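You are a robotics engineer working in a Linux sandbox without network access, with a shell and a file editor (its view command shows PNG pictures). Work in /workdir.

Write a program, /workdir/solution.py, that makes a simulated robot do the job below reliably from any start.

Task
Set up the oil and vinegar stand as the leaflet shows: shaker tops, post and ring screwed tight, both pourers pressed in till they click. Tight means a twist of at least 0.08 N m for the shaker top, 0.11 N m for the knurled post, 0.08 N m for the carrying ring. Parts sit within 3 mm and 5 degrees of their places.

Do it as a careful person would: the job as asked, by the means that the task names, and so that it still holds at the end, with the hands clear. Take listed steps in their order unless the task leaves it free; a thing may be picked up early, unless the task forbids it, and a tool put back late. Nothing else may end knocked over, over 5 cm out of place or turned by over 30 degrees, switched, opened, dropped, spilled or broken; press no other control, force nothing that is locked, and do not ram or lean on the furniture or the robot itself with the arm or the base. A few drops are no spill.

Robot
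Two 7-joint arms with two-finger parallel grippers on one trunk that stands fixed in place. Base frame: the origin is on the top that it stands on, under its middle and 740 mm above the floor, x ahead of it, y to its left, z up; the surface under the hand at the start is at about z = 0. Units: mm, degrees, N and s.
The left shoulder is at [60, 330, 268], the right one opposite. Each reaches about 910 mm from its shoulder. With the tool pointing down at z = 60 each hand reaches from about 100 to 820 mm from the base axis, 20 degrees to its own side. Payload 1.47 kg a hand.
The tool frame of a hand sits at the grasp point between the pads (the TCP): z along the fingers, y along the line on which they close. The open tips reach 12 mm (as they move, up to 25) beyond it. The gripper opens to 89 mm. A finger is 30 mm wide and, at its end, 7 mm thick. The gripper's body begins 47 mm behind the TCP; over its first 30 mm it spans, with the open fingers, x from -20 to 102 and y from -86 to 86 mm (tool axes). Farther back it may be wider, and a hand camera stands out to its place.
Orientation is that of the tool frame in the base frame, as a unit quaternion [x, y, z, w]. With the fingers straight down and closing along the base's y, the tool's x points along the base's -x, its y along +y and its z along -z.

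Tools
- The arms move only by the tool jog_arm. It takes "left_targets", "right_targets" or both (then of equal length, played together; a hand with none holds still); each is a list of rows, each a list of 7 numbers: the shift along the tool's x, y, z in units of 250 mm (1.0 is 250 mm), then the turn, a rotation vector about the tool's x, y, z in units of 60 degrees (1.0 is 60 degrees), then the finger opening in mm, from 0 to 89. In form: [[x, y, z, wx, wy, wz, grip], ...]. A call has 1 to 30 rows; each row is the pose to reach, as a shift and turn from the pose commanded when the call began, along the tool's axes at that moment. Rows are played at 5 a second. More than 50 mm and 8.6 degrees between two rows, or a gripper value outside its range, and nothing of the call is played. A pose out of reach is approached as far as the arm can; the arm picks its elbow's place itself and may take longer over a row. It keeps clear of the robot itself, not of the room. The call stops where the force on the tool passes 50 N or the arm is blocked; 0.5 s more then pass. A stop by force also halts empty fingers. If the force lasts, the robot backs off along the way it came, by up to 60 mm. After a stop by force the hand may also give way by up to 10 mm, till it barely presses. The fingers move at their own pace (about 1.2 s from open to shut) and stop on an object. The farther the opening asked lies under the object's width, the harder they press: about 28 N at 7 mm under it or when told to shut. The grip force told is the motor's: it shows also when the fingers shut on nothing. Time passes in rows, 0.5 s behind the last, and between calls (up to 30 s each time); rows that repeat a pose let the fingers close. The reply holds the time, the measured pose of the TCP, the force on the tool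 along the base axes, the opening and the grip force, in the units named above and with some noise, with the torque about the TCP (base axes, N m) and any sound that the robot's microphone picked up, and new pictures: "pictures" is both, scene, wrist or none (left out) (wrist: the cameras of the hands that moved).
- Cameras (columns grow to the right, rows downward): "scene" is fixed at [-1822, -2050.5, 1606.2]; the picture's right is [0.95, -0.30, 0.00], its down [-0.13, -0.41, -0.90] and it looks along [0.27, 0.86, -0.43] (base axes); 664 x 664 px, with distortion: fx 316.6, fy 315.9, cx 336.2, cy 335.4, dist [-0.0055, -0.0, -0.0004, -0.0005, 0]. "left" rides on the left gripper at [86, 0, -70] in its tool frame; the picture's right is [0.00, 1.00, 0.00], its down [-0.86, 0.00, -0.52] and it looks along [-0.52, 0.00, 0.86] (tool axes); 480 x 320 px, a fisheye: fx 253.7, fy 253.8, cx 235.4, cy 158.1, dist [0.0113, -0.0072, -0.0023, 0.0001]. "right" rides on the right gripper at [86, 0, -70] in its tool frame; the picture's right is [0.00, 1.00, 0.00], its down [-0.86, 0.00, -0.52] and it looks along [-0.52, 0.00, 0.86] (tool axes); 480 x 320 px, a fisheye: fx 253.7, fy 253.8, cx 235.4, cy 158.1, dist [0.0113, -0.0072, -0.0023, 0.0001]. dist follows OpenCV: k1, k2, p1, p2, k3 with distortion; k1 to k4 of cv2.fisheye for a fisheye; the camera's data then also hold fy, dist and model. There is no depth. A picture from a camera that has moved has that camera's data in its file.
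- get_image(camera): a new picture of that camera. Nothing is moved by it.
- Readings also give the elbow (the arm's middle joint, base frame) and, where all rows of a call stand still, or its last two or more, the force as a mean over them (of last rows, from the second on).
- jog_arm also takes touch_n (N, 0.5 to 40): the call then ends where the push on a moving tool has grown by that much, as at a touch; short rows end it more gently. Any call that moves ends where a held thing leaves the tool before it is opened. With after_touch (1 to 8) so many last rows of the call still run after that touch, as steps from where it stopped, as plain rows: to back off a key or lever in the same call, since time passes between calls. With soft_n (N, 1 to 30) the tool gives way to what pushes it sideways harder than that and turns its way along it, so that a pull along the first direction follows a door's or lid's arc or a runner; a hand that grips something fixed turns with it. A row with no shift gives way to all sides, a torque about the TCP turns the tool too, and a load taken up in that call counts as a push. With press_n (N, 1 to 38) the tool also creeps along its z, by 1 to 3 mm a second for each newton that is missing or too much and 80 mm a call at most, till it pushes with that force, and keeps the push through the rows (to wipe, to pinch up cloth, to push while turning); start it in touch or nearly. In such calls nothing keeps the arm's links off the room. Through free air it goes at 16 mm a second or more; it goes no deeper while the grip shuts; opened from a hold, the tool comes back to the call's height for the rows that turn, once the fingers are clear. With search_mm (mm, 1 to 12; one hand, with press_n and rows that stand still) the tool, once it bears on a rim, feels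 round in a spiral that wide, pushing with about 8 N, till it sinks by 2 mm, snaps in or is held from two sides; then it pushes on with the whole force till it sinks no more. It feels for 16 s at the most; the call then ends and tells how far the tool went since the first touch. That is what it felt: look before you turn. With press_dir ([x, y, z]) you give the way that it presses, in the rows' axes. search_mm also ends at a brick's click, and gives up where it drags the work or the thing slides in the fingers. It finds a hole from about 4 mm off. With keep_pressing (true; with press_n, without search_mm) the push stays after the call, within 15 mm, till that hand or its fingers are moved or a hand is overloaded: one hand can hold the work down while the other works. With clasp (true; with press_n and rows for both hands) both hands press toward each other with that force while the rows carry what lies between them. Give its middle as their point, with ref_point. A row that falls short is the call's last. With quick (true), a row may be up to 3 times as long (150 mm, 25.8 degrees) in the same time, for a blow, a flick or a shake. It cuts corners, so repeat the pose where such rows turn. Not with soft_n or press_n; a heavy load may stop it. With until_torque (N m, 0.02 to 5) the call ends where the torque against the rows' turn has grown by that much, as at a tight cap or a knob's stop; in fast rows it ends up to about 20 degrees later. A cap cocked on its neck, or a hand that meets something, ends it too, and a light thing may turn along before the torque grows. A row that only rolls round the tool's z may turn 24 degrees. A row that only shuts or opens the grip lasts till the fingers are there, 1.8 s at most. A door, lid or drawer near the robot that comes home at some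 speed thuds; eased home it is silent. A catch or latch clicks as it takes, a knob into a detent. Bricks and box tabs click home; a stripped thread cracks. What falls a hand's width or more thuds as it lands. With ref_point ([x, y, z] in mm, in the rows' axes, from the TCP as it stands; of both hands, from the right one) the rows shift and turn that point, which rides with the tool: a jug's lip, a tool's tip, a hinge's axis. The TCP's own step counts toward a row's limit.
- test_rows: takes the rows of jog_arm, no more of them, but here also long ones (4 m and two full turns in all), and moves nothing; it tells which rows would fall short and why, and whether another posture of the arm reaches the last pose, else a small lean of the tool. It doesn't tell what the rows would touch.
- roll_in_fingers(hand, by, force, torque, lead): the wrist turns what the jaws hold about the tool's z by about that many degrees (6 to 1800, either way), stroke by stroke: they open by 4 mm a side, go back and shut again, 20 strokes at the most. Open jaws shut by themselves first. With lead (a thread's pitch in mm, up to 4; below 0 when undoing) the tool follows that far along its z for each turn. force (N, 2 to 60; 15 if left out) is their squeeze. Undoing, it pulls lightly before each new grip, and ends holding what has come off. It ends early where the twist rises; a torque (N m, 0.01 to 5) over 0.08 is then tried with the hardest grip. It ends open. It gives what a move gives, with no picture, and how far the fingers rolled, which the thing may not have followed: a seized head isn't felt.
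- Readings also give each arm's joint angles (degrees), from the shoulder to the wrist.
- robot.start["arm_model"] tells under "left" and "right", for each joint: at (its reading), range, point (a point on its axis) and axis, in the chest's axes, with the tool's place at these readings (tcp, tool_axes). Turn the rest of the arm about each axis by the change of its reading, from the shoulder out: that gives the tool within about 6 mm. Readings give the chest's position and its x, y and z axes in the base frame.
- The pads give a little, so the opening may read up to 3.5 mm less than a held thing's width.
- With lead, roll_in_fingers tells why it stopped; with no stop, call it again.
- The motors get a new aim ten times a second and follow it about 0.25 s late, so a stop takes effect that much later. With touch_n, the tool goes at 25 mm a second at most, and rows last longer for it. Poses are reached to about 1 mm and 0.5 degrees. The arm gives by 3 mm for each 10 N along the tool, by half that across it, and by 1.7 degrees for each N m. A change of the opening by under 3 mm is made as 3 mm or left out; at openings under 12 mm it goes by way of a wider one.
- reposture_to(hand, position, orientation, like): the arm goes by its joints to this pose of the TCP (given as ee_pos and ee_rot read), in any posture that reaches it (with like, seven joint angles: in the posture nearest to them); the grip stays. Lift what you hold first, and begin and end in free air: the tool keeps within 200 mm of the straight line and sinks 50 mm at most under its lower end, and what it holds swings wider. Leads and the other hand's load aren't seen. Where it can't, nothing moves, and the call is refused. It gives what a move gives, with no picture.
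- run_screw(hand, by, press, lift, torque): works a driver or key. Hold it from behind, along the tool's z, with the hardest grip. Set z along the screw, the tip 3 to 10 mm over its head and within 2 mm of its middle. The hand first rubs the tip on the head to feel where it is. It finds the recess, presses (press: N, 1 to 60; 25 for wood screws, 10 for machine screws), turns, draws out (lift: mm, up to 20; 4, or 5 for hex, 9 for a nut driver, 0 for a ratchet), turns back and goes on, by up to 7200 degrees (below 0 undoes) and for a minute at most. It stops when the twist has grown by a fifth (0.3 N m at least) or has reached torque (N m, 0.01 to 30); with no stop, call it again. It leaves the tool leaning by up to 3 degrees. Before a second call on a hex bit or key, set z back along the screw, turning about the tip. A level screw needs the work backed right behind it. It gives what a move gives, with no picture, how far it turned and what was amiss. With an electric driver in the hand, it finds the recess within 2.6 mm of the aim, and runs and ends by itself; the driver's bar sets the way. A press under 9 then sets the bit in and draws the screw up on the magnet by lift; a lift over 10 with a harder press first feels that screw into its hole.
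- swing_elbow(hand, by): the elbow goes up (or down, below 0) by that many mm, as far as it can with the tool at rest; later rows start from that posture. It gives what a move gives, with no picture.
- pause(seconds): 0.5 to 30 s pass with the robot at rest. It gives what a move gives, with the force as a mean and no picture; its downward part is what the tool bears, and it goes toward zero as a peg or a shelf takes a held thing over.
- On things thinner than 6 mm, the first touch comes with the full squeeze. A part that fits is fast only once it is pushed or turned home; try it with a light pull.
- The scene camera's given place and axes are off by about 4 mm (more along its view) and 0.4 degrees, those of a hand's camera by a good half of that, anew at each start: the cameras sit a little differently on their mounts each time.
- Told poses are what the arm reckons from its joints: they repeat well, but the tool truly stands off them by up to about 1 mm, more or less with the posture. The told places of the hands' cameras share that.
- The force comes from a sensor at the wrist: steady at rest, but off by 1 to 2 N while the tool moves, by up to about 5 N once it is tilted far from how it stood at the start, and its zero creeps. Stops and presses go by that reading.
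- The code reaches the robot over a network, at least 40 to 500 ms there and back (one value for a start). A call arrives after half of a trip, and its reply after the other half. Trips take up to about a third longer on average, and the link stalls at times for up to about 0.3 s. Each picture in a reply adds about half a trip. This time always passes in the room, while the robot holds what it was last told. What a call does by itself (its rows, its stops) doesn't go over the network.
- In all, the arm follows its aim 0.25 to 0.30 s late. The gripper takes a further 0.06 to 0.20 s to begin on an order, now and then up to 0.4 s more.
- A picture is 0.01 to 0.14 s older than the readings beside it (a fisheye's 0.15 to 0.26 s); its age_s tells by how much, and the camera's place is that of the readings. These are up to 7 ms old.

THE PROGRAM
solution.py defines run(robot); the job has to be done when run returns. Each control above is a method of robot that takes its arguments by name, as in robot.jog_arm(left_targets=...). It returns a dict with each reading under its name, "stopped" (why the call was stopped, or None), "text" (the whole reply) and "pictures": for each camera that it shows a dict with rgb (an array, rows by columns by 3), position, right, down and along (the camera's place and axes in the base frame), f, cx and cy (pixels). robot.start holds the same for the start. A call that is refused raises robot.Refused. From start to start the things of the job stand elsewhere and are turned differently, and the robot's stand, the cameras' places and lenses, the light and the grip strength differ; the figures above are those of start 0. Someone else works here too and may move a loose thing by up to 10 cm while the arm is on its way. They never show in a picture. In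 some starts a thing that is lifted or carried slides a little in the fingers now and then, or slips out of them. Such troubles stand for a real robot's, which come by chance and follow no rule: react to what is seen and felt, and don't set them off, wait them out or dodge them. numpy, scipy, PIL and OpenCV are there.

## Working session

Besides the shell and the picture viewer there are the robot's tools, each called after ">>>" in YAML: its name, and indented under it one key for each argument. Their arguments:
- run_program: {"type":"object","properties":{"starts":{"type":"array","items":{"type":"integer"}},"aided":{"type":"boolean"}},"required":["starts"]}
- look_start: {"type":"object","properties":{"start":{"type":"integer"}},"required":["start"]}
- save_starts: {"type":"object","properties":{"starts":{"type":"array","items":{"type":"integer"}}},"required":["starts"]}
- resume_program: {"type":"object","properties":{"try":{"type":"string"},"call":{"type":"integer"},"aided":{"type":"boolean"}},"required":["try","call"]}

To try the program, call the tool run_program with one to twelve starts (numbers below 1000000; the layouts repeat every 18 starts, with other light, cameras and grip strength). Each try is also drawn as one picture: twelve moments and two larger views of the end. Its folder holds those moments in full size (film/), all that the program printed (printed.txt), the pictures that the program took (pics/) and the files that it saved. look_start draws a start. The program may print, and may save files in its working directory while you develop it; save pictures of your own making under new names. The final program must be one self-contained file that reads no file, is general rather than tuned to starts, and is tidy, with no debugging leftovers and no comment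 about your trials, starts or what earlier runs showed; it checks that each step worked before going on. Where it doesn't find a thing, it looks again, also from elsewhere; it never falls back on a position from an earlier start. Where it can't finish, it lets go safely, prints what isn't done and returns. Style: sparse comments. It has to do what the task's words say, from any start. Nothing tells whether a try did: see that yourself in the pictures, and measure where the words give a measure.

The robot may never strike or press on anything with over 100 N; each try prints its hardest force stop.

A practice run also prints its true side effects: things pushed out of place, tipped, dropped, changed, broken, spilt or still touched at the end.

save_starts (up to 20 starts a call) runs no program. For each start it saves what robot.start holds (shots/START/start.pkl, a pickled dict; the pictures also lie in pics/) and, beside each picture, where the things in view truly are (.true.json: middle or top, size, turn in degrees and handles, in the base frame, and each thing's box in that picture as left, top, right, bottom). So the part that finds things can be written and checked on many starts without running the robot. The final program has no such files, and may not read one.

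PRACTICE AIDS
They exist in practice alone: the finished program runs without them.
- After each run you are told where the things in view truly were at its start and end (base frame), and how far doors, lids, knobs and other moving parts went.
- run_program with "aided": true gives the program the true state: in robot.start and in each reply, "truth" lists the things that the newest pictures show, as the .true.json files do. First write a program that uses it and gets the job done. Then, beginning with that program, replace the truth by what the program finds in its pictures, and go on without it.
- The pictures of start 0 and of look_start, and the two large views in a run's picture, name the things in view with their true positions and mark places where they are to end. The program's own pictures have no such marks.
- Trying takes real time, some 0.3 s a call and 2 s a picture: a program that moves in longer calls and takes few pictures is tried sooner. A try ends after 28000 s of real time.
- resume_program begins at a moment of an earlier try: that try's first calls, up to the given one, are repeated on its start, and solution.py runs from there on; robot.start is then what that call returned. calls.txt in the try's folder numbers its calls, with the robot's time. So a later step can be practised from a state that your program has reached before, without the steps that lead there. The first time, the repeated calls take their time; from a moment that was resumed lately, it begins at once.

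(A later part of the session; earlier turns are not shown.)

```bash
cd /workdir && ls -la src dev && wc -l src/* && cat dev/build.sh && cat src/a_geom.py src/b_shapes.py src/c_arm.py
```

```text
dev:
total 172
drwxr-xr-x 3 agent agent 4096 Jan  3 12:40 .
drwxr-xr-x 9 agent agent 4096 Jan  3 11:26 ..
-rw-r--r-- 1 agent agent 4850 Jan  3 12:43 aid.py
-rw-r--r-- 1 agent agent  584 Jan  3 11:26 aid_detect.py
-rw-r--r-- 1 agent agent 2730 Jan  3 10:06 base.py
-rwxr-xr-x 1 agent agent  161 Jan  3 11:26 build.sh
-rw-r--r-- 1 agent agent 1378 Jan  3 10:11 cam.py
-rw-r--r-- 1 agent agent 3468 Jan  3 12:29 colours.py
-rw-r--r-- 1 agent agent 2058 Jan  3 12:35 det.py
-rw-r--r-- 1 agent agent  551 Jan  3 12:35 detplot.py
-rw-r--r-- 1 agent agent 1100 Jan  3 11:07 dims.py
-rw-r--r-- 1 agent agent 2757 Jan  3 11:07 dims2.py
-rw-r--r-- 1 agent agent  925 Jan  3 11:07 dims3.py
-rw-r--r-- 1 agent agent 1324 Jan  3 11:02 e1.py
-rw-r--r-- 1 agent agent 3142 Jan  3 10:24 ex.py
-rw-r--r-- 1 agent agent 2586 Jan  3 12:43 feas.py
-rw-r--r-- 1 agent agent 1328 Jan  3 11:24 fing.py
-rw-r--r-- 1 agent agent  241 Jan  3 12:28 grid.py
-rw-r--r-- 1 agent agent 2401 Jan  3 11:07 joint.py
-rw-r--r-- 1 agent agent 2410 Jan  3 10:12 kin.py
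-rwxr-xr-x 1 agent agent   63 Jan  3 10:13 last.sh
drwxr-xr-x 2 agent agent 4096 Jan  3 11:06 lib
-rw-r--r-- 1 agent agent 3335 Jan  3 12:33 load.py
-rwxr-xr-x 1 agent agent  410 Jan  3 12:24 log.sh
-rw-r--r-- 1 agent agent  964 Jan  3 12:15 margins.py
-rw-r--r-- 1 agent agent 1943 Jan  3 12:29 mat.py
-rwxr-xr-x 1 agent agent   61 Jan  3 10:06 mk.sh
-rw-r--r-- 1 agent agent  611 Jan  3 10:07 mont.py
-rw-r--r-- 1 agent agent 1899 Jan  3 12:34 replay.py
-rw-r--r-- 1 agent agent  547 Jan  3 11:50 show.py
-rw-r--r-- 1 agent agent  110 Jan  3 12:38 survey.py
-rw-r--r-- 1 agent agent 1741 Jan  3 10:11 t1.py
-rw-r--r-- 1 agent agent  466 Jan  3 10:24 t2.py
-rw-r--r-- 1 agent agent 1347 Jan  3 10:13 t3.py
-rw-r--r-- 1 agent agent  924 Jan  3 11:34 t4.py
-rw-r--r-- 1 agent agent 1672 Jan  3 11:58 t5.py
-rw-r--r-- 1 agent agent 1436 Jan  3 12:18 t6.py
-rw-r--r-- 1 agent agent  814 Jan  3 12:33 t7.py
-rw-r--r-- 1 agent agent  708 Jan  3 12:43 t8.py
-rw-r--r-- 1 agent agent  520 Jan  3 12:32 truthpose.py
-rw-r--r-- 1 agent agent 1545 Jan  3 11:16 why.py
-rw-r--r-- 1 agent agent  620 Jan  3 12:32 world.py

src:
total 104
drwxr-xr-x 2 agent agent  4096 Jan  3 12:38 .
drwxr-xr-x 9 agent agent  4096 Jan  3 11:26 ..
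-rw-r--r-- 1 agent agent  2141 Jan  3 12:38 a_geom.py
-rw-r--r-- 1 agent agent  9775 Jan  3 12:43 b_shapes.py
-rw-r--r-- 1 agent agent  8273 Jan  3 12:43 c_arm.py
-rw-r--r-- 1 agent agent  6920 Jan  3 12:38 d_view.py
-rw-r--r-- 1 agent agent  4128 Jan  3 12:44 e_parts.py
-rw-r--r-- 1 agent agent 12549 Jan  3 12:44 f_cell.py
-rw-r--r-- 1 agent agent  6477 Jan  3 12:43 g_find.py
-rw-r--r-- 1 agent agent  8258 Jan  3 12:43 h_sight.py
-rw-r--r-- 1 agent agent 12688 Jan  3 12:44 j_job.py
   80 src/a_geom.py
  198 src/b_shapes.py
  179 src/c_arm.py
  135 src/d_view.py
   88 src/e_parts.py
  220 src/f_cell.py
  102 src/g_find.py
  162 src/h_sight.py
  260 src/j_job.py
 1424 total
#!/bin/bash
cd /workdir; cat src/*.py > solution.py; for f in "$@"; do cat dev/$f.py >> solution.py; done; python -m py_compile solution.py && wc -l solution.py
"""Sets up the oil and vinegar stand: finds the parts with the hand cameras, then fits them in the leaflet's order."""
from collections import namedtuple
from copy import copy

import cv2
import numpy as np
from scipy.sparse.csgraph import dijkstra
from scipy.spatial.distance import cdist
from scipy.spatial.transform import Rotation

HANDS = ('left', 'right')
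OPEN = 89.0
UP = np.array([0, 0, 1.])
RNG = np.random.default_rng(0)


class Trouble(Exception):
    """A step did not go as planned."""


# ---------------------------------------------------------------- poses (4 x 4, mm and degrees)

def unit(v):
    return v / (np.linalg.norm(v, axis=-1, keepdims=True) + 1e-12)


def frame(position=(0, 0, 0), turn=(0, 0, 0)):
    position, turn = np.broadcast_arrays(np.asarray(position, float), np.asarray(turn, float))
    T = np.tile(np.eye(4), turn.shape[:-1] + (1, 1))
    T[..., :3, :3] = Rotation.from_rotvec(np.radians(turn).reshape(-1, 3)).as_matrix().reshape(turn.shape + (3,))
    T[..., :3, 3] = position
    return T


def at(x=0, y=0, z=0):
    return frame(np.stack(np.broadcast_arrays(x, y, z), -1))


def rot_y(angle):
    return frame(turn=np.multiply.outer(angle, [0, 1, 0]))


def rot_z(angle):
    return frame(turn=np.multiply.outer(angle, [0, 0, 1]))


def turn_of(T):
    return Rotation.from_matrix(T[..., :3, :3]).as_rotvec(degrees=True)


def inv(T):
    return np.linalg.inv(T)


def apply(T, points):
    return points @ np.swapaxes(T[..., :3, :3], -1, -2) + T[..., None, :3, 3]


def length(v):
    return np.linalg.norm(v, axis=-1)


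def angle_between(a, b):
    return np.degrees(np.arccos(np.clip(np.sum(unit(a) * unit(b), -1), -1, 1)))


def pointing_down(yaw, pitch=0):
    """A positive pitch raises the camera's side of the hand."""
    return rot_z(yaw) @ rot_y(180 + np.asarray(pitch))


def between(A, B, step, angle):
    """Poses on the straight way from A to B, without A."""
    D = inv(A) @ B
    shift, turn = D[:3, 3], turn_of(D)
    n = int(max(length(shift) / step, length(turn) / angle)) + 1
    share = np.arange(1, n + 1)[:, None] / n
    return A @ frame(share * shift, share * turn)


# ---------------------------------------------------------------- shapes

WHITE, BLACK, GREEN, RED, BRASS, WOOD, TABLE, FINGER, HOLE, UNSEEN = range(10)
# How a material stands out at its outline: the change of red, green and blue. The first four take any contrast.
TINTS = np.zeros((10, 3))
TINTS[[BRASS, WOOD, FINGER, HOLE]] = [.7, .7, -1.4], [1.4, -.7, -.7], [-.6, -.6, -.6], [-.6, -.6, -.6]


def slab(x0, x1, y0, y1, z0, z1, kind=WHITE):
    """A solid is an upright box or cone: middle x, y, z, half sizes, lower and upper radius, material."""
    return [(x0 + x1) / 2, (y0 + y1) / 2, (z0 + z1) / 2, abs(x1 - x0) / 2, abs(y1 - y0) / 2, (z1 - z0) / 2, 0, 0, kind]


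def square(half, z0, z1, kind=WHITE, x=0, y=0):
    return slab(x - half, x + half, y - half, y + half, z0, z1, kind)


def drum(r, z0, z1, kind=WHITE, x=0, y=0):
    return [x, y, (z0 + z1) / 2, 0, 0, (z1 - z0) / 2, r, r, kind]


def cones(outline, kind=WHITE):
    return [[0, 0, (z0 + z1) / 2, 0, 0, (z1 - z0) / 2, r0, r1, kind] for (r0, z0), (r1, z1) in zip(outline, outline[1:])]


def distance_to(solids, points):
    d = points[:, None] - solids[:, :3]
    radius = solids[:, 6] + (solids[:, 7] - solids[:, 6]) * np.clip(.5 + .5 * d[..., 2] / solids[:, 5], 0, 1)
    dx, dy, dz = np.moveaxis(np.abs(d) - solids[:, 3:6], -1, 0)
    across = np.hypot(np.maximum(dx, 0), np.maximum(dy, 0)) + np.minimum(np.maximum(dx, dy), 0) - radius
    return (np.hypot(np.maximum(across, 0), np.maximum(dz, 0)) + np.minimum(np.maximum(across, dz), 0)).min(-1)


def along_line(a, b, spacing):
    n = max(1, int(length(b - a) / spacing))
    return a + (np.arange(n)[:, None] + .5) / n * (b - a)


def round_about(radius, spacing):
    a = np.linspace(0, 2 * np.pi, max(8, int(2 * np.pi * radius / spacing)), endpoint=False)
    return np.c_[np.cos(a), np.sin(a), 0 * a]


def on_solids(solids, turns, heights):
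    """Points on the walls of the solids, at so many turns round them and at heights from -1 to 1."""
    ring = np.c_[np.cos(2 * np.pi * turns), np.sin(2 * np.pi * turns), 0 * turns]
    radius = solids[..., 6] + (heights + 1) / 2 * (solids[..., 7] - solids[..., 6])
    box = ring / np.abs(ring).max(1, keepdims=True) + heights[:, None] * UP
    return solids[..., :3] + ring * radius[..., None] + box * solids[..., 3:6]


def solid_edges(solid, eye, spacing):
    """Rows of point, direction, outward direction and tint along the edges of a solid that face the eye.
    A solid that hardly tapers has a rim at its wider end, a true cone has none."""
    middle, (a, b, c, r0, r1), kind = solid[:3], solid[3:8], int(solid[8])
    creases, lines = [], []
    if a:
        corners = middle + np.array([[a, b, 0], [-a, b, 0], [-a, -b, 0], [a, -b, 0]])
        for p, q in zip(corners, np.roll(corners, 1, 0)):
            face = unit(np.cross(UP, q - p))
            creases += [(along_line(p, q, spacing) + c * end, face, end) for end in (UP, -UP)]
            creases.append((along_line(p - c * UP, p + c * UP, spacing), face, unit(p - q)))
    else:
        if abs(r1 - r0) < .2:
            ring = round_about(r0, spacing)
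            creases += [(middle + r * ring + c * end, ring, end) for r, end in ((r1, UP), (r0, -UP)) if r == max(r0, r1)]
        e = eye - middle
        cosine = ((r0 + r1) / 2 + e[2] * (r1 - r0) / (2 * c)) / (np.hypot(*e[:2]) + 1e-9)
        for sign in (1, -1) if abs(cosine) < .98 else ():
            heading = np.arctan2(e[1], e[0]) + sign * np.arccos(cosine)
            side = np.array([np.cos(heading), np.sin(heading), 0])
            p, q = middle - c * UP + r0 * side, middle + c * UP + r1 * side
            lines.append((along_line(p, q, spacing), unit(q - p), side))
    for points, one, two in creases:
        points, one, two = np.broadcast_arrays(points, one, two)
        facing = [np.sum((eye - points) * face, 1) > 0 for face in (one, two)]
        keep = facing[0] | facing[1] if kind < BRASS or kind == HOLE else facing[0] ^ facing[1]
        lines.append((points[keep], np.cross(one, two)[keep], one[keep] if kind == HOLE else (one + two)[keep]))
    return [np.hstack(np.broadcast_arrays(*line, TINTS[kind])) for line in lines]


class Thing:
    """A rigid thing made of solids, and perhaps a hoop (radius, wire radius, height) in its x-z plane.
    It may ride on a host. Its pose is None while it is not found. It counts as found in one of its rests
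    when a share of its edges as great as its sharpness shows in the pictures."""
    host = hoop = None
    rests = [at()]
    sharpness, handled = .6, False

    def __init__(self, name, solids, pose=None):
        self.name, self.solids, self.local, hoop = name, np.array(solids, float), pose, self.hoop
        self.hull = self.solids
        if hoop:
            outer = hoop[0] + hoop[1]
            self.hull = np.vstack([self.solids, slab(-outer, outer, -hoop[1], hoop[1], hoop[2] - outer, hoop[2] + outer, BRASS)])
        half = self.hull[:, 3:6] + self.hull[:, 6:8].max(1, keepdims=True) * [1, 1, 0]
        self.low, self.high = (self.hull[:, :3] - half).min(0), (self.hull[:, :3] + half).max(0)
        self.shell = on_solids(self.hull[:, None], np.tile(np.arange(16) / 16, 3), np.repeat([-1, 0, 1], 16))
        self.skin, self.skin_kinds = self.spread_skin(length(half) * np.where(self.hull[:, 8] <= TABLE, 1, 1e-6))

    def spread_skin(self, shares, n=64):
        """Points spread evenly just under the surface, and their materials."""
        i = np.arange(n)
        solids = self.hull[np.searchsorted(np.cumsum(shares) / shares.sum(), (i + .5) / n)]
        solids[:, 3:8] = np.maximum(.96 * solids[:, 3:8] - 1, solids[:, 3:8] / 2)
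        points = on_solids(solids, i * .618, np.clip(4 * (i * .414 % 1) - 2, -1, 1))
        if self.hoop:
            on_hoop = solids[:, 3] > 0
            points[on_hoop] = self.hoop[0] * round_about(on_hoop.sum(), 6.28)[:, [0, 2, 1]] + [0, 0, self.hoop[2]]
        return points, solids[:, 8].astype(int)

    @property
    def pose(self):
        if self.host is None:
            return self.local
        return None if self.host.pose is None else self.host.pose @ self.local

    @pose.setter
    def pose(self, pose):
        self.local = pose if self.host is None else inv(self.host.pose) @ pose

    def place_on(self, base):
        """The pose on a thing that carries this one, directly or not; None if it does not."""
        if self is base:
            return at()
        below = self.host.place_on(base) if isinstance(self.host, Thing) else None
        return None if below is None else below @ self.local

    def ride_on(self, host):
        pose, self.host = self.pose, host
        self.pose = pose

    @property
    def middle(self):
        return apply(self.pose, (self.low + self.high)[None] / 2)[0]

    def distance(self, points, far=100, solids=None):
        local = apply(inv(self.pose), points.reshape(-1, 3))
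        near = ((local > self.low - far) & (local < self.high + far)).all(1)
        d = np.full(len(local), 1e3)
        d[near] = distance_to(self.hull if solids is None else solids, local[near])
        return d.reshape(points.shape[:-1])

    def hides(self, points, eye):
        middle, size = self.middle, length(self.high - self.low) / 2
        way = unit(eye - points)
        nearest = np.sum((middle - points) * way, 1)
        passing = length(points + nearest[:, None] * way - middle) < size
        steps = np.maximum(nearest[passing, None] - size, 0) + np.linspace(1, 2 * size, int(min(size, 70)))
        steps = np.minimum(steps, length(eye - points[passing])[:, None])
        hidden = np.zeros(len(points), bool)
        samples = points[passing, None] + steps[..., None] * way[passing, None]
        hidden[passing] = (self.distance(samples, 0, self.solids) < -.3).any(1)
        return hidden

    def edges(self, eye, spacing):
        out = [line for solid in self.solids if solid[8] not in (TABLE, UNSEEN) for line in solid_edges(solid, eye, spacing)]
        if self.hoop:
            ring = round_about(self.hoop[0], spacing)[:, [0, 2, 1]]
            core, tangent = ring * self.hoop[0] + [0, 0, self.hoop[2]], np.cross(ring, [0, 1, 0])
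            for side in np.multiply.outer([1, -1], unit(np.cross(tangent, eye - core))):
                out.append(np.hstack(np.broadcast_arrays(core + self.hoop[1] * side, tangent, side, TINTS[BRASS])))
        return np.vstack(out)

    def balls(self):
        out = []
        for x, y, z, a, b, c, r0, r1, _ in self.hull:
            r = max(a, b, r0, r1)
            if c > 2:
                out += [[x, y, z + dz, r] for dz in np.linspace(-1, 1, int(c / r) + 1) * max(c - r, 0)]
        return np.array(out)


def tip_reach(opening):
    """How far the finger tips lie beyond the TCP."""
    return np.sqrt(55 ** 2 - (opening / 2 - 9) ** 2) - 30


FINGER_ENDS = [slab(-14.75, 14.75, side * 44.9, side * 52.5, -6, 12, FINGER) for side in (1, -1)]


def hand_solids(opening):
    tip, y = tip_reach(opening), opening / 2
    return [slab(-22, 22, -50, 50, -120, -58)] + [solid for side in (1, -1) for solid in (
        slab(-16.5, 16.5, side * (y - .5), side * (y + 12), tip - 50, tip + 1),
        slab(-20, 20, side * (y + 1), side * (y + 44), tip - 110, tip - 42))]


def hand_balls(opening):
    tip, y = tip_reach(opening), opening / 2
    finger = [[x, y + 3.5, tip - 3.5, 3.5] for x in (-12, 0, 12)]
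    finger += [[x, y + 6.5, tip - dz, 7] for x in (-9, 9) for dz in (18, 32, 46)]
    finger += [[0, y + 12, tip - 58, 15], [0, y + 31, tip - 73, 16], [0, 30, -68, 24], [0, 22, -110, 32]]
    body = [[0, 0, -68, 24], [-38, 0, -101, 24], [88, 0, -80, 24], [58, 0, -110, 18], [0, 0, -155, 48],
            [0, 0, -205, 42], [0, 0, -250, 45]]
    return np.vstack([finger, np.multiply(finger, [1, -1, 1, 1]), body])


# ---------------------------------------------------------------- arms

FOLDED = np.array([0, -45, 0, 125, 0, 100, 0.])


class Arm:
    """One arm's kinematics, with the third joint kept still (at zero the elbow is up), and its jog commands."""

    def __init__(self, robot, side, readings):
        self.robot, self.side, self.readings = robot, side, readings
        model = readings['arm_model'][side]
        chest = at(*readings['chest position'])
        chest[:3, :3] = np.transpose(readings['chest axes'])
        self.zero = np.array(model['at'])
        self.limits = np.array(model['range']) + [4, -4]
        self.limits[5, 0] = 12
        self.points = apply(chest, np.array(model['point']))
        self.axes = unit(np.array(model['axis']) @ chest[:3, :3].T)
        self.cross = np.cross(np.eye(3), self.axes[:, None])
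        tool = at(*model['tcp'])
        tool[:3, :3] = np.transpose(model['tool_axes'])
        self.tool = chest @ tool
        self.base = self.points[0] * [1, 1, 0]
        self.outward = np.sign(self.forward(FOLDED[None])[2][0, 3, 1] * self.base[1])
        self.aim, self.grip = self.pose, min(self.width, OPEN)
        self.load = self.hold = self.held_width = None
        self.heard = ''
        self.parked, self.failed = FOLDED, np.zeros((0, 7))

    def read(self, name):
        return np.array(self.readings[f'{self.side}_{name}'], float)

    @property
    def pose(self):
        return frame(self.read('ee_pos'), Rotation.from_quat(self.read('ee_rot')).as_rotvec(degrees=True))

    @property
    def joints(self):
        return self.read('joint angles')

    @property
    def width(self):
        return float(self.read('width'))

    def forward(self, q):
        """Tool poses, joint points and joint axes for rows of joint angles."""
        a = np.radians(q - self.zero)[:, :, None, None]
        turns = np.eye(3) + np.sin(a) * self.cross + (1 - np.cos(a)) * (self.cross @ self.cross)
        T = np.tile(np.eye(4), (len(q), 1, 1))
        points, axes = np.empty((2, len(q), 7, 3))
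        R, t = T[:, :3, :3], T[:, :3, 3]
        for i in range(7):
            points[:, i], axes[:, i] = R @ self.points[i] + t, R @ self.axes[i]
            R[:] = R @ turns[:, i]
            t[:] = points[:, i] - R @ self.points[i]
        return T @ self.tool, points, axes

    def facing(self, points):
        d = points - self.base
        return np.degrees(np.arctan2(d[..., 1], d[..., 0])) * np.sign(self.axes[0, 2])

    def solve(self, poses, seed=None):
        """Joint angles for the poses, and which of the poses are within reach."""
        poses = poses.reshape(-1, 4, 4)
        q = np.zeros((len(poses), 7)) + ([0, 0, 0, 105, 0, 75, 0] if seed is None else seed)
        if seed is None:
            q[:, 0] = self.facing(poses[:, :3, 3] - 250 * poses[:, :3, 2])
            T, _, axes = self.forward(q)
            D = inv(T) @ poses
            roll = np.degrees(np.arctan2(D[:, 1, 0] - D[:, 0, 1], D[:, 0, 0] + D[:, 1, 1]))
            q[:, 6] = roll * np.sign(np.sum(axes[:, 6] * T[:, :3, 2], 1))
        left = np.arange(len(q))
        for _ in range(25):
            if not len(left):
                break
            T, points, axes = self.forward(q[left])
            miss = np.hstack([(poses[left, :3, 3] - T[:, :3, 3]) / 300, np.radians(turn_of(poses[left] @ inv(T)))])
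            J = np.concatenate([np.cross(axes, T[:, None, :3, 3] - points) / 300, axes], 2)
            J[:, 2] = 0
            step = (J @ np.linalg.solve(J.transpose(0, 2, 1) @ J + 2e-3 * np.eye(6), miss[..., None]))[..., 0]
            q[left] += np.degrees(step / np.maximum(1, 2 * np.abs(step).max(1, keepdims=True)))
            left = left[np.abs(miss).max(1) > 5e-4]
        q = (q + 180) % 360 - 180
        ok = self.allows(q)
        ok[left] = False
        return q, ok

    def allows(self, q):
        return ((q > self.limits[:, 0]) & (q < self.limits[:, 1])).all(-1) & (q[..., 3] > 24)

    def shuns(self, q):
        """Whether the postures are close to one that the arm failed to take."""
        return (np.abs(q[:, None] - self.failed)[..., :6].max(-1) < 8).any(1)

    def links(self, q):
        """Tool poses, and balls round the upper arm and the forearm; the last two are housings that stand out sideways."""
        T, points, axes = self.forward(q)
        shoulder, elbow, wrist = points[:, 1], points[:, 3], points[:, 5]
        bend = wrist + axes[:, 4] * np.sum((elbow - wrist) * axes[:, 4], 1, keepdims=True)
        centres = [wrist + (bend - wrist) * k for k in (0, .2, .4, .6, .8, 1)]
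        centres += [elbow, points[:, 2], (points[:, 2] + shoulder) / 2, (wrist + T[:, :3, 3] - 247 * T[:, :3, 2]) / 2]
        centres += [elbow + 62 * self.outward * axes[:, 3], bend + 35 * self.outward * axes[:, 3]]
        return T, np.stack(centres, 1), np.array([55, 48, 48, 50, 50, 50, 62, 62, 68, 52, 48, 48.])

    def balls(self, q, opening, load=None):
        T, centres, radii = self.links(q)
        hand = hand_balls(opening) if load is None else np.vstack([hand_balls(opening), load])
        return np.hstack([centres, apply(T, hand[:, :3])]), np.r_[radii, hand[:, 3]]

    def load_balls(self):
        if self.load is None:
            return None
        balls = self.load.balls()
        return np.c_[apply(self.load.local, balls[:, :3]), balls[:, 3]]

    def spill_angle(self, q):
        if self.load is None or not self.load.spills:
            return np.zeros(len(q))
        return angle_between((self.forward(q)[0] @ self.load.local)[:, :3, 2], UP)

    def levelled(self, q):
        """Postures near to these in which an open vessel in the hand stands upright."""
        if not self.spill_angle(q).any():
            return q
        poses = self.forward(q)[0]
        axis = (poses @ self.load.local)[:, :3, 2]
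        righting = frame(turn=unit(np.cross(axis, UP)) * angle_between(axis, UP)[:, None])
        poses[:, :3, :3] = (righting @ poses)[:, :3, :3]
        q, ok = self.solve(poses, q)
        return q[ok]

    def call(self, tool, **options):
        try:
            reply = getattr(self.robot, tool)(**options)
        except self.robot.Refused as refusal:
            raise Trouble(f'{tool} was refused: {refusal}')
        self.readings.update(reply)
        self.heard += str(reply.get('heard', ''))
        return reply

    def lost_load(self):
        return self.load is not None and self.width < self.held_width - 4

    def jog(self, poses, hold=0, **options):
        """Plays the poses as rows. Returns the reply; only a stop that the options ask for is no trouble."""
        D = inv(self.aim) @ poses
        rows = np.c_[D[:, :3, 3] / 250, turn_of(D) / 60, np.full(len(D), self.grip)].tolist()
        reply = self.call('jog_arm', pictures='none', **{f'{self.side}_targets': rows + rows[-1:] * hold}, **options)
        short = any('out of reach' in key for key in reply)
        self.aim = self.pose if reply['stopped'] or short or 'press_n' in options else poses[-1]
        if reply['stopped'] and not ('asked' in reply['stopped'] or 'press_n' in options) or short:
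            raise Trouble(reply['stopped'] or 'out of reach')
        return reply

    def follow(self, poses, hold=0, **options):
        for start in range(0, len(poses), 26):
            reply = self.jog(poses[start:start + 26], hold if start + 26 >= len(poses) else 0, **options)
            if reply['stopped']:
                break
        return reply

    def straight(self, pose, step=25, hold=0, **options):
        return self.follow(between(self.aim, pose, step, 5), hold, **options)

        self.grip = float(np.clip(opening, 0, OPEN))
        return self.jog(self.aim[None])

    def repose(self, q):
        pose = self.forward(q[None])[0][0]
        self.failed = np.vstack([self.failed, q])
        reply = self.call('reposture_to', hand=self.side, position=pose[:3, 3].tolist(), like=q.tolist(),
                          orientation=Rotation.from_matrix(pose[:3, :3]).as_quat().tolist())
        self.failed = self.failed[:-1]
        self.aim = self.pose if reply['stopped'] else pose
        if reply['stopped'] or self.lost_load():
            raise Trouble(reply['stopped'] or f'the {self.load.name} slipped out')
```

```bash
cd /workdir && cat src/d_view.py src/e_parts.py src/f_cell.py
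```

```text
# ---------------------------------------------------------------- pictures

def told_pose(picture):
    pose = at(*picture['position'])
    pose[:3, :3] = Rotation.from_matrix(np.transpose([picture[k] for k in ('right', 'down', 'along')])).as_matrix()
    return pose


class View:
    """One fisheye picture, with the camera's pose and the things that stood in its way."""

    def __init__(self, picture, pose, blockers=()):
        self.pose, self.blockers = pose, blockers
        self.focal, self.centre = np.array([picture['f'], picture['fy']]), np.array([picture['cx'], picture['cy']])
        self.lens = np.r_[picture['dist'][::-1], 1]
        self.image = 130 * np.log(cv2.GaussianBlur(np.asarray(picture['rgb'], np.float32), (0, 0), .6) + 30)

    @property
    def eye(self):
        return self.pose[:3, 3]

    def project(self, points):
        p = (points - self.eye) @ self.pose[:3, :3]
        r = np.hypot(p[..., 0], p[..., 1]) + 1e-9
        angle = np.arctan2(r, p[..., 2])
        bent = angle * np.polyval(self.lens, np.minimum(angle, 1.2) ** 2)
        return p[..., :2] * (bent / r)[..., None] * self.focal + self.centre

    def pixels(self):
        return np.dstack(np.indices(self.image.shape[:2])[::-1])

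    def rays(self):
        p = (self.pixels() - self.centre) / self.focal
        angle = bent = length(p)[..., None] + 1e-9
        for _ in range(3):
            angle = bent / np.polyval(self.lens, angle ** 2)
        return np.dstack([p * np.sin(angle) / bent, np.cos(angle)]) @ self.pose[:3, :3].T

    def inside(self, uv, border=3):
        size = np.array(self.image.shape[1::-1]) - 1
        return ((uv > border) & (uv < size - border)).all(-1) & (length((uv - self.centre) / self.focal) < 1.04)

    def sample(self, image, uv):
        uv = uv.astype(np.float32)
        return cv2.remap(image, uv[..., 0], uv[..., 1], cv2.INTER_LINEAR, borderMode=cv2.BORDER_REPLICATE)

    def covered(self, things, grow=2, kind=None):
        """The pixels that the things, or their solids of one kind, cover."""
        mask = np.zeros(self.image.shape[:2], np.uint8)
        for thing in things:
            for points in apply(thing.pose, thing.shell if kind is None else thing.shell[thing.hull[:, 8] == kind]):
                points = points[angle_between(points - self.eye, self.pose[:3, 2]) < 85]
                if len(points) > 2:
                    cv2.fillConvexPoly(mask, cv2.convexHull(np.rint(self.project(points)).astype(np.int32)), 1)
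        return cv2.dilate(mask, np.ones((2 * grow + 1,) * 2, np.uint8)) > 0

    def visible_edges(self, thing, others):
        spacing = max(1.5, length(thing.middle - self.eye) / 80)
        edges = thing.edges(apply(inv(thing.pose), self.eye[None])[0], spacing)
        world = apply(thing.pose, edges[:, :3])
        keep = self.inside(self.project(world))
        for blocker in [thing, *self.blockers, *others]:
            keep[keep] = ~blocker.hides(world[keep], self.eye)
        return edges[keep]

    def across_edges(self, pose, edges, reach):
        """Where the edge points fall, their outward normals, and the contrast at half-pixel steps along these."""
        points, tangents, outward, tints = np.hsplit(edges, 4)
        uv, ahead, out = self.project(apply(pose, np.stack([points, points + .2 * tangents, points + .2 * outward])))
        normals = unit(ahead - uv) @ [[0, 1], [-1, 0]]
        normals *= np.sign(np.sum(normals * (out - uv), 1, keepdims=True))
        offsets = np.arange(-reach - .5, reach + .75, .5)
        colours = self.sample(self.image, uv[:, None] + offsets[:, None] * normals[:, None])
        drop = colours[:, :-2] - colours[:, 2:]
        plain = np.where(tints.any(1), .3, 1)[:, None] * length(drop)
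        return uv, normals, np.maximum(np.sum(drop * tints[:, None], -1), plain)


def nearest_edge(contrast):
    """Offset in pixels and contrast of the best peak near the middle of each row."""
    n, size = contrast.shape
    offsets = (np.arange(size) - size // 2) / 2
    peak = np.zeros((n, size))
    middle = contrast[:, 1:-1]
    peak[:, 1:-1] = middle * ((middle >= contrast[:, :-2]) & (middle > contrast[:, 2:]))
    best = np.clip(np.argmax(np.sqrt(peak) * np.exp(-offsets ** 2 / 4), 1), 1, size - 2)
    a, b, c = (contrast[np.arange(n), best + k] for k in (-1, 0, 1))
    return offsets[best] + np.clip((c - a) / (4 * (2 * b - a - c) + 1e-6), -.3, .3), peak[np.arange(n), best]


def fit(thing, views, sigma, pivot=None, others=()):
    """Moves the thing, by shifts and turns of about sigma in the pivot's axes, till its edges meet the pictures'.
    Returns the share of its visible edges that found one, or NaN if it is out of sight."""
    pivot = at(*thing.middle) if pivot is None else pivot
    start, sigma, move = inv(pivot) @ thing.pose, np.array(sigma, float), np.zeros(6)

    def posed(moves):
        return pivot @ frame(moves[..., :3] * sigma[:3], moves[..., 3:] * sigma[3:]) @ start

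    def measure(reach):
        slopes, contrasts = [], []
        for view, edges in seen:
            uv, normals, contrast = view.across_edges(thing.pose, edges, reach)
            shifted = view.project(apply(posed(move + .01 * np.eye(6)), edges[:, :3]))
            slopes.append(np.sum((shifted - uv) * normals, -1).T / .01)
            contrasts.append(contrast)
        return np.vstack(slopes), np.vstack(contrasts)

    for spread in (1.1, .3):
        seen = [(view, edges) for view in views if len(edges := view.visible_edges(thing, others))]
        if sum(len(edges) for _, edges in seen) < 12:
            return np.nan
        slopes, contrast = measure(40)
        some = RNG.permutation(len(slopes))[:350]
        slopes, contrast = slopes[some] * spread, contrast[some] / (contrast[some] + 20)
        scale, best = np.sqrt(np.mean(np.sum(slopes ** 2, 1))), np.zeros((1, 6))
        for share in (1, .35, .12):
            blur = np.clip(.5 * share * scale, 1, 5)
            score = cv2.GaussianBlur(contrast, (0, 1), blur) - .7 * cv2.GaussianBlur(contrast, (0, 1), 3 * blur + 4)
            trials = np.vstack([best, best[RNG.integers(len(best), size=1200)] + share * RNG.normal(size=(1200, 6))])
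            columns = np.clip(np.rint(2 * trials @ slopes.T + 80).astype(int), 0, 160)
            merit = score[np.arange(len(slopes)), columns].mean(1) - .001 * np.sum((move + spread * trials) ** 2, 1)
            best = trials[np.argsort(-merit)[:10]]
        move = move + spread * best[0]
        thing.pose = posed(move)
    for _ in range(4):
        slopes, contrast = measure(3)
        offset, strength = nearest_edge(contrast)
        weight = strength / (strength + 15) / (1 + (offset / .6) ** 2) ** 2
        weighted = slopes.T * weight
        move = move + np.linalg.solve(weighted @ slopes + np.eye(6), weighted @ offset - move)
        thing.pose = posed(move)
    return float(np.mean((np.abs(offset) < 1) & (strength > 7)))


# ---------------------------------------------------------------- the things of the job

# A part is gripped at spot, where it is width wide, with the finger tips depth beyond that point.
# Pitch 0 is a hand that comes down the spot's z axis; one that comes from the side sits higher by shift.
Hold = namedtuple('Hold', 'spot width depth shift pitches')
FROM_ABOVE = (0, 15, -15, 30, -30, 45, 60, 75, 90, 105)
ANY_WAY = (0, 30, -30, 45, -45, 60, -60, 75, -75, 90, -90, 105, -105, 120, -120, 135, -135, 150, -150, 180)


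class Part(Thing):
    """A part with z along its axis. The first hold serves to fit it, the others only to move it, and finish to
    drive it home. It enters its seat by overlap and then goes home by travel."""
    rolls = spins = np.arange(0, 360, 15)
    turns = travel = turned = 0
    spills, finish = False, None

    def __init__(self, name, colour=WHITE):
        super().__init__(name, [[*solid[:8], solid[8] or colour] for solid in self.solids])


class Shaker(Part):
    solids = [square(17.05, 0, 45.9), drum(12.2, 45.9, 57), drum(9.6, 56, 57, HOLE)]
    holds = [Hold(at(z=37), 34, 9, 0, FROM_ABOVE), Hold(at(z=25), 34, 9, 0, ANY_WAY)]
    rolls = spins = np.arange(0, 360, 90)
    rests = [at(), at(z=17) @ rot_y(90)]
    overlap, spills, sharpness = 16, True, .5


class Top(Part):
    solids = [drum(16, 0, 15), drum(12, 15, 17, UNSEEN)]
    holds = [Hold(at(z=9), 32.8, 5, 14, FROM_ABOVE), Hold(at(z=8), 32.8, 6, 0, ANY_WAY)]
    rests = [at(), at(z=16.5) @ rot_y(90), at(z=17) @ rot_y(180)]
    overlap, turns, travel, finish = 5, 1.5, 3.5, holds[0]


class Post(Part):
    solids = [drum(8.6, 0, 14, BRASS), drum(5.8, 14, 106, BRASS), drum(9.9, 106, 129.5, BRASS),
              drum(3.1, 129.5, 139.5, BRASS)]
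    holds = [Hold(at(z=118), 20, 9, 0, FROM_ABOVE), Hold(at(z=70), 12, 7, 0, ANY_WAY)]
    rests = [at(z=5), at(z=9) @ rot_y(89.4)]
    overlap, turns, travel, sharpness, finish = 7, 3, 4, .53, holds[0]


class Ring(Part):
    solids, hoop = [drum(8.7, 0, 13.5, BRASS), drum(5, 13.5, 18, UNSEEN)], (16.9, 2.8, 36)
    holds = [Hold(at(z=36), 40.7, 6, -5, (98, 90, 82, 105)), Hold(at(z=7), 17.6, 7, 0, ANY_WAY),
             Hold(frame([0, 0, 28], [-8, 0, 0]) @ rot_y(90), 57, 6, 0, (90, -90))]
    rolls = np.array([90, 270])
    rests = [at(z=10.6) @ rot_y(98) @ rot_z(90)]
    overlap, turns, travel, sharpness, finish = 6, 3, 4, .52, Hold(at(z=36), 6.5, 4, 0, ())


class Bottle(Part):
    solids = [*cones([(22.45, 0), (22.35, 70), (20.8, 81), (16.1, 89), (10.7, 95), (10.8, 116)]), drum(8.6, 115, 116, HOLE)]
    holds = [Hold(at(z=106), 22, 8, 6, FROM_ABOVE), Hold(at(z=55), 45.5, 12, 0, ANY_WAY)]
    rests = [at(), at(z=23) @ rot_y(90)]
    overlap, spills, sharpness = 20, True, .4


class Pourer(Part):
    solids = [*cones([(5.6, 0), (7.8, 17.4)], WOOD), drum(10.9, 17.4, 28.5), *cones([(3.6, 28.5), (1.5, 62)])]
    holds = [Hold(at(z=23), 21.6, 8, 11, (90, 82, 98, 75, 105)), Hold(at(z=23), 21.6, 8, 0, ANY_WAY),
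             Hold(at(z=31) @ rot_y(90), 62, 8, 0, (0, 180))]
    rests = [at(z=11) @ rot_y(90)]
    overlap, travel, sharpness = 15, 1, .67
    finish = Hold(at(z=28.5), 13, -4, 0, ())


class Leaflet(Thing):
    """A folded sheet that stands like a tent; z runs up its front."""
    solids = [slab(-210, 210, 0, 1, 0, 305), slab(-209, 209, 2, 100, 0, 290, UNSEEN), slab(-220, 220, 0, 1, -13, -12, TABLE),
              *(slab(x, x + 1, 0, 1, -10, 150, TABLE) for x in (-221, 220))]
    rests = [frame([0, -95, 0], [-29.5, 0, 0])]
    sharpness = .72


SQUARE_SEATS = [(-45.5, -36.2), (45.5, -36.2)]
ROUND_SEATS = [(-58.2, 30), (58.2, 30)]
STUD = (0, 12)
PLINTH = [slab(-100, 100, -70, 70, 17.8, 18.8), slab(-99, 99, -69, 69, 0, 17, UNSEEN),
          drum(3.5, 19, 31.5, BRASS, *STUD),
          *(square(20.2, 19, 36.2, BRASS, *xy) for xy in SQUARE_SEATS),
          *(drum(26.5, 19, 40.2, BRASS, *xy) for xy in ROUND_SEATS)]
BLOCK = [slab(-100, 100, -28, 28, 0, 20, WOOD)]
MAST = [drum(52, 0, 45), drum(38, 45, 92), slab(-105, 72, -25, 25, 90, 110),
        *(slab(-60 - z / 4, 42 - z / 4.5, -20, 20, z, z + 130) for z in range(110, 900, 130))]


# ---------------------------------------------------------------- getting about

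HOVER, RISE, WALL, APART = 60, 25, 490, 128
Plan = namedtuple('Plan', 'cost arm pose joints opening hold')


class Cell:
    """The arms, what stands round them, and the ways between."""

    def __init__(self, robot):
        self.readings = dict(robot.start)
        self.arms = [Arm(robot, side, self.readings) for side in HANDS]
        feet = [drum(r, 0, z, WHITE, *arm.base[:2]) for arm in self.arms for r, z in ((67, 18), (52, 215))]
        self.trunk = Thing('trunk', MAST + feet, at())
        self.things = []
        self.floor = self.doubt = 0
        self.table = None
        self.walls = np.array([[0, 1, 0, 480], [0, -1, 0, 480], [-.707, .707, 0, 580], [-.707, -.707, 0, 580]])

    def found(self):
        return [thing for thing in self.things if thing.pose is not None]

    def on_table(self, points, margin=0):
        if self.table is None:
            return length(points - [300, 0, 0]) < 400 - margin
        inside = np.abs(apply(inv(self.table), points)[..., :2] - [0, 50]) < np.subtract([640, 440], margin)
        return inside.all(-1) & (points[..., 0] > margin - 130)

    def assembly(self, base):
        """The base and all that rides on it as one thing, and the found things that are no part of that."""
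        places = {thing: place for thing in self.things if (place := thing.place_on(base)) is not None}
        whole = base
        if len(places) > 1:
            whole = Thing(base.name, np.vstack([t.solids + np.r_[p[:3, 3], [0] * 6] for t, p in places.items()]), base.pose)
        return whole, [thing for thing in self.found() if thing not in places]

    def other(self, arm):
        return self.arms[arm is self.arms[0]]

    def gaps(self, arm, q, opening, load=None, other=None):
        """The free space round the arm, and round what it holds, for each row of joint angles."""
        centres, radii = arm.balls(q, opening, load)
        d = np.minimum((centres @ self.walls[:, :3].T + self.walls[:, 3]).min(-1), centres[..., 2] - self.floor)
        d += 8 * ((radii < 4) & (d > 4))
        for thing in [self.trunk, *self.found()]:
            if thing is not arm.load:
                d = np.minimum(d, thing.distance(centres))
        theirs = self.other(arm).links((self.other(arm).joints if other is None else other)[None])
        axis = np.vstack([theirs[1][0, :-2], self.other(arm).points[1], apply(theirs[0], UP * [[0], [-90], [-170]])[0]])
        d = np.minimum(d, cdist(centres.reshape(-1, 3), axis).min(1).reshape(d.shape) - APART)
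        return (d - radii * np.where(radii > 15, 1.12, 1)).min(1)

    def set_table(self, plinth):
        """Takes the table to lie in line with the stand, with the wall behind, and finds each arm a rest out of the way."""
        self.table, inward = plinth, -plinth[:3, 1]
        self.walls = np.r_[inward, WALL - inward @ plinth[:3, 3]][None]
        q = np.array([[q1, *fold] for q1 in range(-90, 31, 10) for fold in (FOLDED[1:], (-14, 0, 88, 0, 106, 0))], float)
        for arm in self.arms:
            merit = np.minimum(length(arm.forward(q)[0][:, :2, 3] - plinth[:2, 3]), 520) - np.abs(q[:, 0]) + 2 * q[:, 1]
            arm.parked = q[np.argmax(merit + 20 * np.minimum(self.gaps(arm, q, OPEN, other=FOLDED), 35))]

    def route(self, arm, goal):
        """Joint waypoints to the goal, from a roadmap whose edges are checked only when a shortest way uses them."""
        ends, load = np.array([arm.joints, goal]), arm.load_balls()
        poses = arm.forward(ends)[0]
        tight = self.gaps(arm, ends, arm.width, load) - 1
        shifts = [at(z=z) @ poses @ at(z=-back) for z, back in ((40, 0), (90, 0), (150, 0), (240, 0), (0, 70), (90, 70))]
        near, ok = arm.solve(np.array(shifts), np.tile(ends, (len(shifts), 1)))
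        near = near[ok]

        def clear(q):
            away = np.abs(q[:, None] - ends).max(-1)
            ok = self.gaps(arm, q, arm.width, load) >= np.minimum((tight + margin / 35 * away).min(1), margin)
            return ok & (arm.spill_angle(q) < arm.spill_angle(ends).max() + 20)

        def free(a, b):
            q = np.linspace(a, b, int(np.abs(b - a).max() / 1.5) + 2)
            between_ends = np.abs(q[:, None] - ends).max(-1).min(1) > 15
            return not arm.shuns(q[between_ends]).any() and clear(q[1::7]).all() and clear(q).all()

        for spread, margin in ((12, 22), (30, 22), (20, 14), (50, 14), (20, 7), (50, 7)):
            mixed = ends[0] + RNG.uniform(-.3, 1.3, (120, 1)).clip(0, 1) * (ends[1] - ends[0])
            mixed += spread * RNG.normal([0, -.5, 0, -.3, 0, 0, 0], [1, 1, 0, 1, 1, 1, 1], (120, 7))
            extra = np.vstack([near, arm.levelled(mixed[arm.allows(mixed)])])
            nodes = np.vstack([ends, extra[clear(extra) & ~arm.shuns(extra)]])
            hands = arm.forward(nodes)[0][:, :3, 3]
            cost = cdist(nodes, nodes, 'chebyshev') + cdist(hands, hands) / 5 + 20
            checked = set()
            for _ in range(400):
                total, after = dijkstra(cost, indices=1, return_predecessors=True)
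                if np.isinf(total[0]):
                    break
                path = [0]
                while path[-1] != 1:
                    path.append(after[path[-1]])
                for i, j in zip(path, path[1:]):
                    if (i, j) not in checked and not free(nodes[i], nodes[j]):
                        cost[i, j] = cost[j, i] = 0
                        break
                    checked.add((i, j))
                else:
                    return nodes[path]
        raise Trouble(f'no free way for the {arm.side} arm')

    def travel(self, arm, goal):
        path = self.route(arm, goal)
        for a, b in zip(path, path[1:]):
            for parts in range(1, 9):
                q = np.linspace(a, b, 2 * parts + 1)
                hands = arm.forward(q)[0][:, :3, 3]
                if length(hands[1::2] - (hands[:-1:2] + hands[2::2]) / 2).max() < 35 and np.abs(q[2] - q[0]).max() < 150:
                    break
            for stop in q[2::2] if np.abs(b - a).max() > .5 else ():
                arm.repose(stop)

    def take_turn(self, arm, goal):
        """Brings the arm to the goal, once the other one is out of the way."""
        other = self.other(arm)
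        if other.load is None and np.abs(other.joints - other.parked).max() > 5:
            self.travel(other, other.parked)
        self.travel(arm, goal)

    def rate(self, arm, poses, starts, opening):
        """Joint angles at the starts, and the cost of the straight ways from there to the poses."""
        q, ok = arm.solve(poses)
        begin = q.copy()
        begin[ok], reached = arm.solve(starts[ok], q[ok])
        ok[ok] = reached & (np.abs(begin - q)[ok].max(1) < 40)
        cost = np.full(len(q), np.inf)
        if ok.any():
            gaps = [self.gaps(arm, (q + k * (begin - q))[ok], opening, other=self.other(arm).parked) for k in (0, .3, .6, 1)]
            gap = np.minimum(np.min(gaps, 0), gaps[-1] - 4)
            slack = np.minimum(q[ok] - arm.limits[:, 0], arm.limits[:, 1] - q[ok]).min(1).clip(0, q[ok, 3] - 20)
            cost[ok] = np.where(gap > 1, 60 / np.maximum(gap, 1), np.inf) + 20 / (slack + 2)
        cost[arm.shuns(begin) | arm.shuns(q)] += 20
        return begin, cost + np.abs(begin - arm.joints).max(1) / 80 + self.doubt * RNG.random(len(q))

    def pick_options(self, arm, part, hold):
        """For each pitch, the best way to take the part, with the finger tips kept off the table."""
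        slides = [0] if hold is part.holds[0] else [0, -10, 10]
        pitch, slide, roll = (a.reshape(-1, len(part.rolls)) for a in np.meshgrid(hold.pitches, slides, part.rolls))
        tip = tip_reach(hold.width)
        poses = part.pose @ hold.spot @ pointing_down(roll, pitch)
        poses = poses @ at(x=slide + hold.shift * np.sin(np.radians(pitch)), z=hold.depth - tip)
        corners = np.array([[x, y * (hold.width / 2 + 7), tip] for x in (-15, 15) for y in (-1, 1)])
        back = (1.5 - apply(poses, corners)[..., 2].min(-1)).clip(0) / np.maximum(-poses[..., 2, 2], .1)
        poses, ok = poses @ at(z=-back), (back < hold.depth - 2.2) & (poses[..., 2, 2] < .1)
        best = {}
        for spare, extra in ((26, 0), (11, 4)):
            q, cost = np.zeros(ok.shape + (7,)), np.full(ok.shape, np.inf)
            q[ok], cost[ok] = self.rate(arm, poses[ok], poses[ok] @ at(z=-HOVER), hold.width + spare)
            cost += extra + np.abs(slide) / 3 + angle_between(poses[..., :3, 2], -UP) / 8
            for i, j in enumerate(cost.argmin(1)):
                if cost[i, j] < (best[i].cost if i in best else np.inf):
                    best[i] = Plan(cost[i, j], arm, poses[i, j], q[i, j], hold.width + spare, hold)
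        return list(best.values())

    def plan_place(self, arm, part, seats, held, hold):
        """The best of the seats for a part that the tool holds at the pose held, in the part's frame."""
        poses, opening = seats @ held, hold.width + 10
        q, cost = self.rate(arm, poses, at(z=part.overlap + RISE) @ poses, opening)
        ok = np.isfinite(cost)
        cost[ok] += self.rate(arm, poses[ok], poses[ok] @ at(z=-HOVER), opening)[1]
        cost += isinstance(part, Ring) * 8 * (np.abs(seats[:, :3, 0] @ seats[0, :3, 0]) < .99)
        i = cost.argmin()
        return Plan(cost[i] / 2, arm, poses[i], q[i], opening, hold)

    def plan_pick(self, part, seats, holds):
        """The cheapest grasp that also serves to put the part on one of the seats."""
        plans = [pick._replace(cost=pick.cost + self.plan_place(arm, part, seats, inv(part.pose) @ pick.pose, hold).cost)
                 for arm in self.arms for hold in holds for pick in self.pick_options(arm, part, hold)]
        return min((plan for plan in plans if plan.cost < 70), key=lambda plan: plan.cost, default=None)

    def free_spots(self, part, near):
        """Poses of the part at rest on the table, well away from all else, the nearest first."""
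        spots = RNG.uniform([150, -450, 0], [650, 450, 0], (600, 3))
        others = [thing for thing in [self.trunk, *self.found()] if thing is not part]
        room = np.min([thing.distance(spots + [0, 0, 15], 200) for thing in others], 0)
        spots = spots[(room > 45 + part.high[2] / 2) & self.on_table(spots, 130) & (apply(inv(self.table), spots)[:, 1] < 190)]
        for spot in spots[np.argsort(length(spots - near) + 200 * RNG.random(len(spots)))][:30]:
            rests = part.rests[:1] if part.spills else part.rests[isinstance(part, Post):]
            rest = rot_z(RNG.uniform(0, 360)) @ rests[RNG.integers(len(rests))]
            yield at(*spot - apply(rest, [[0, 0, part.high[2] / 2]])[0] * [1, 1, 0]) @ rest

    def plan_detour(self, part, seats):
        """A grasp and a place on the table from which the part is easier to fit."""
        start, fallback = part.pose, None
        for spot in self.free_spots(part, part.middle):
            stops = spot @ rot_z(part.rolls - part.rolls[0])
            plan = self.plan_pick(part, stops, part.holds)
            if plan:
                part.pose = spot
                onward = self.plan_pick(part, seats, part.holds[:1])
                part.pose = start
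                if onward and onward.cost < 35:
                    return plan, stops
                if not fallback or spot[2, 2] > fallback[1][0, 2, 2]:
                    fallback = plan, stops
        if not fallback:
            raise Trouble(f'no way to take hold of the {part.name}')
        return fallback

    def plan_strokes(self, grip, opening):
        """The arm with the widest free range of rolls about a grip from above; these rolls, and their joints."""
        plans = []
        for arm in self.arms:
            rolls = np.arange(0, 360, 6.)
            poses = grip @ rot_z(rolls)
            q, cost = self.rate(arm, poses, poses @ at(z=-HOVER), opening)
            free = np.isfinite(cost) & (cost <= max(25, cost.min() + 8))
            joined = free & np.roll(free, 1) & (np.abs(q - np.roll(q, 1, 0)).max(1) < 20)
            for first in np.nonzero(free & ~joined)[0]:
                n = np.argmin(np.roll(joined, -first - 1)) + 1
                busy = np.abs(arm.joints - arm.parked).max() > 5
                plans.append((n * (2 if busy else 1), arm, rolls[first] + 6 * np.arange(n), np.roll(q, -first, 0)[:n]))
        if not plans:
            raise Trouble('no room to turn the hand')
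        return max(plans, key=lambda plan: plan[0])[1:]
```

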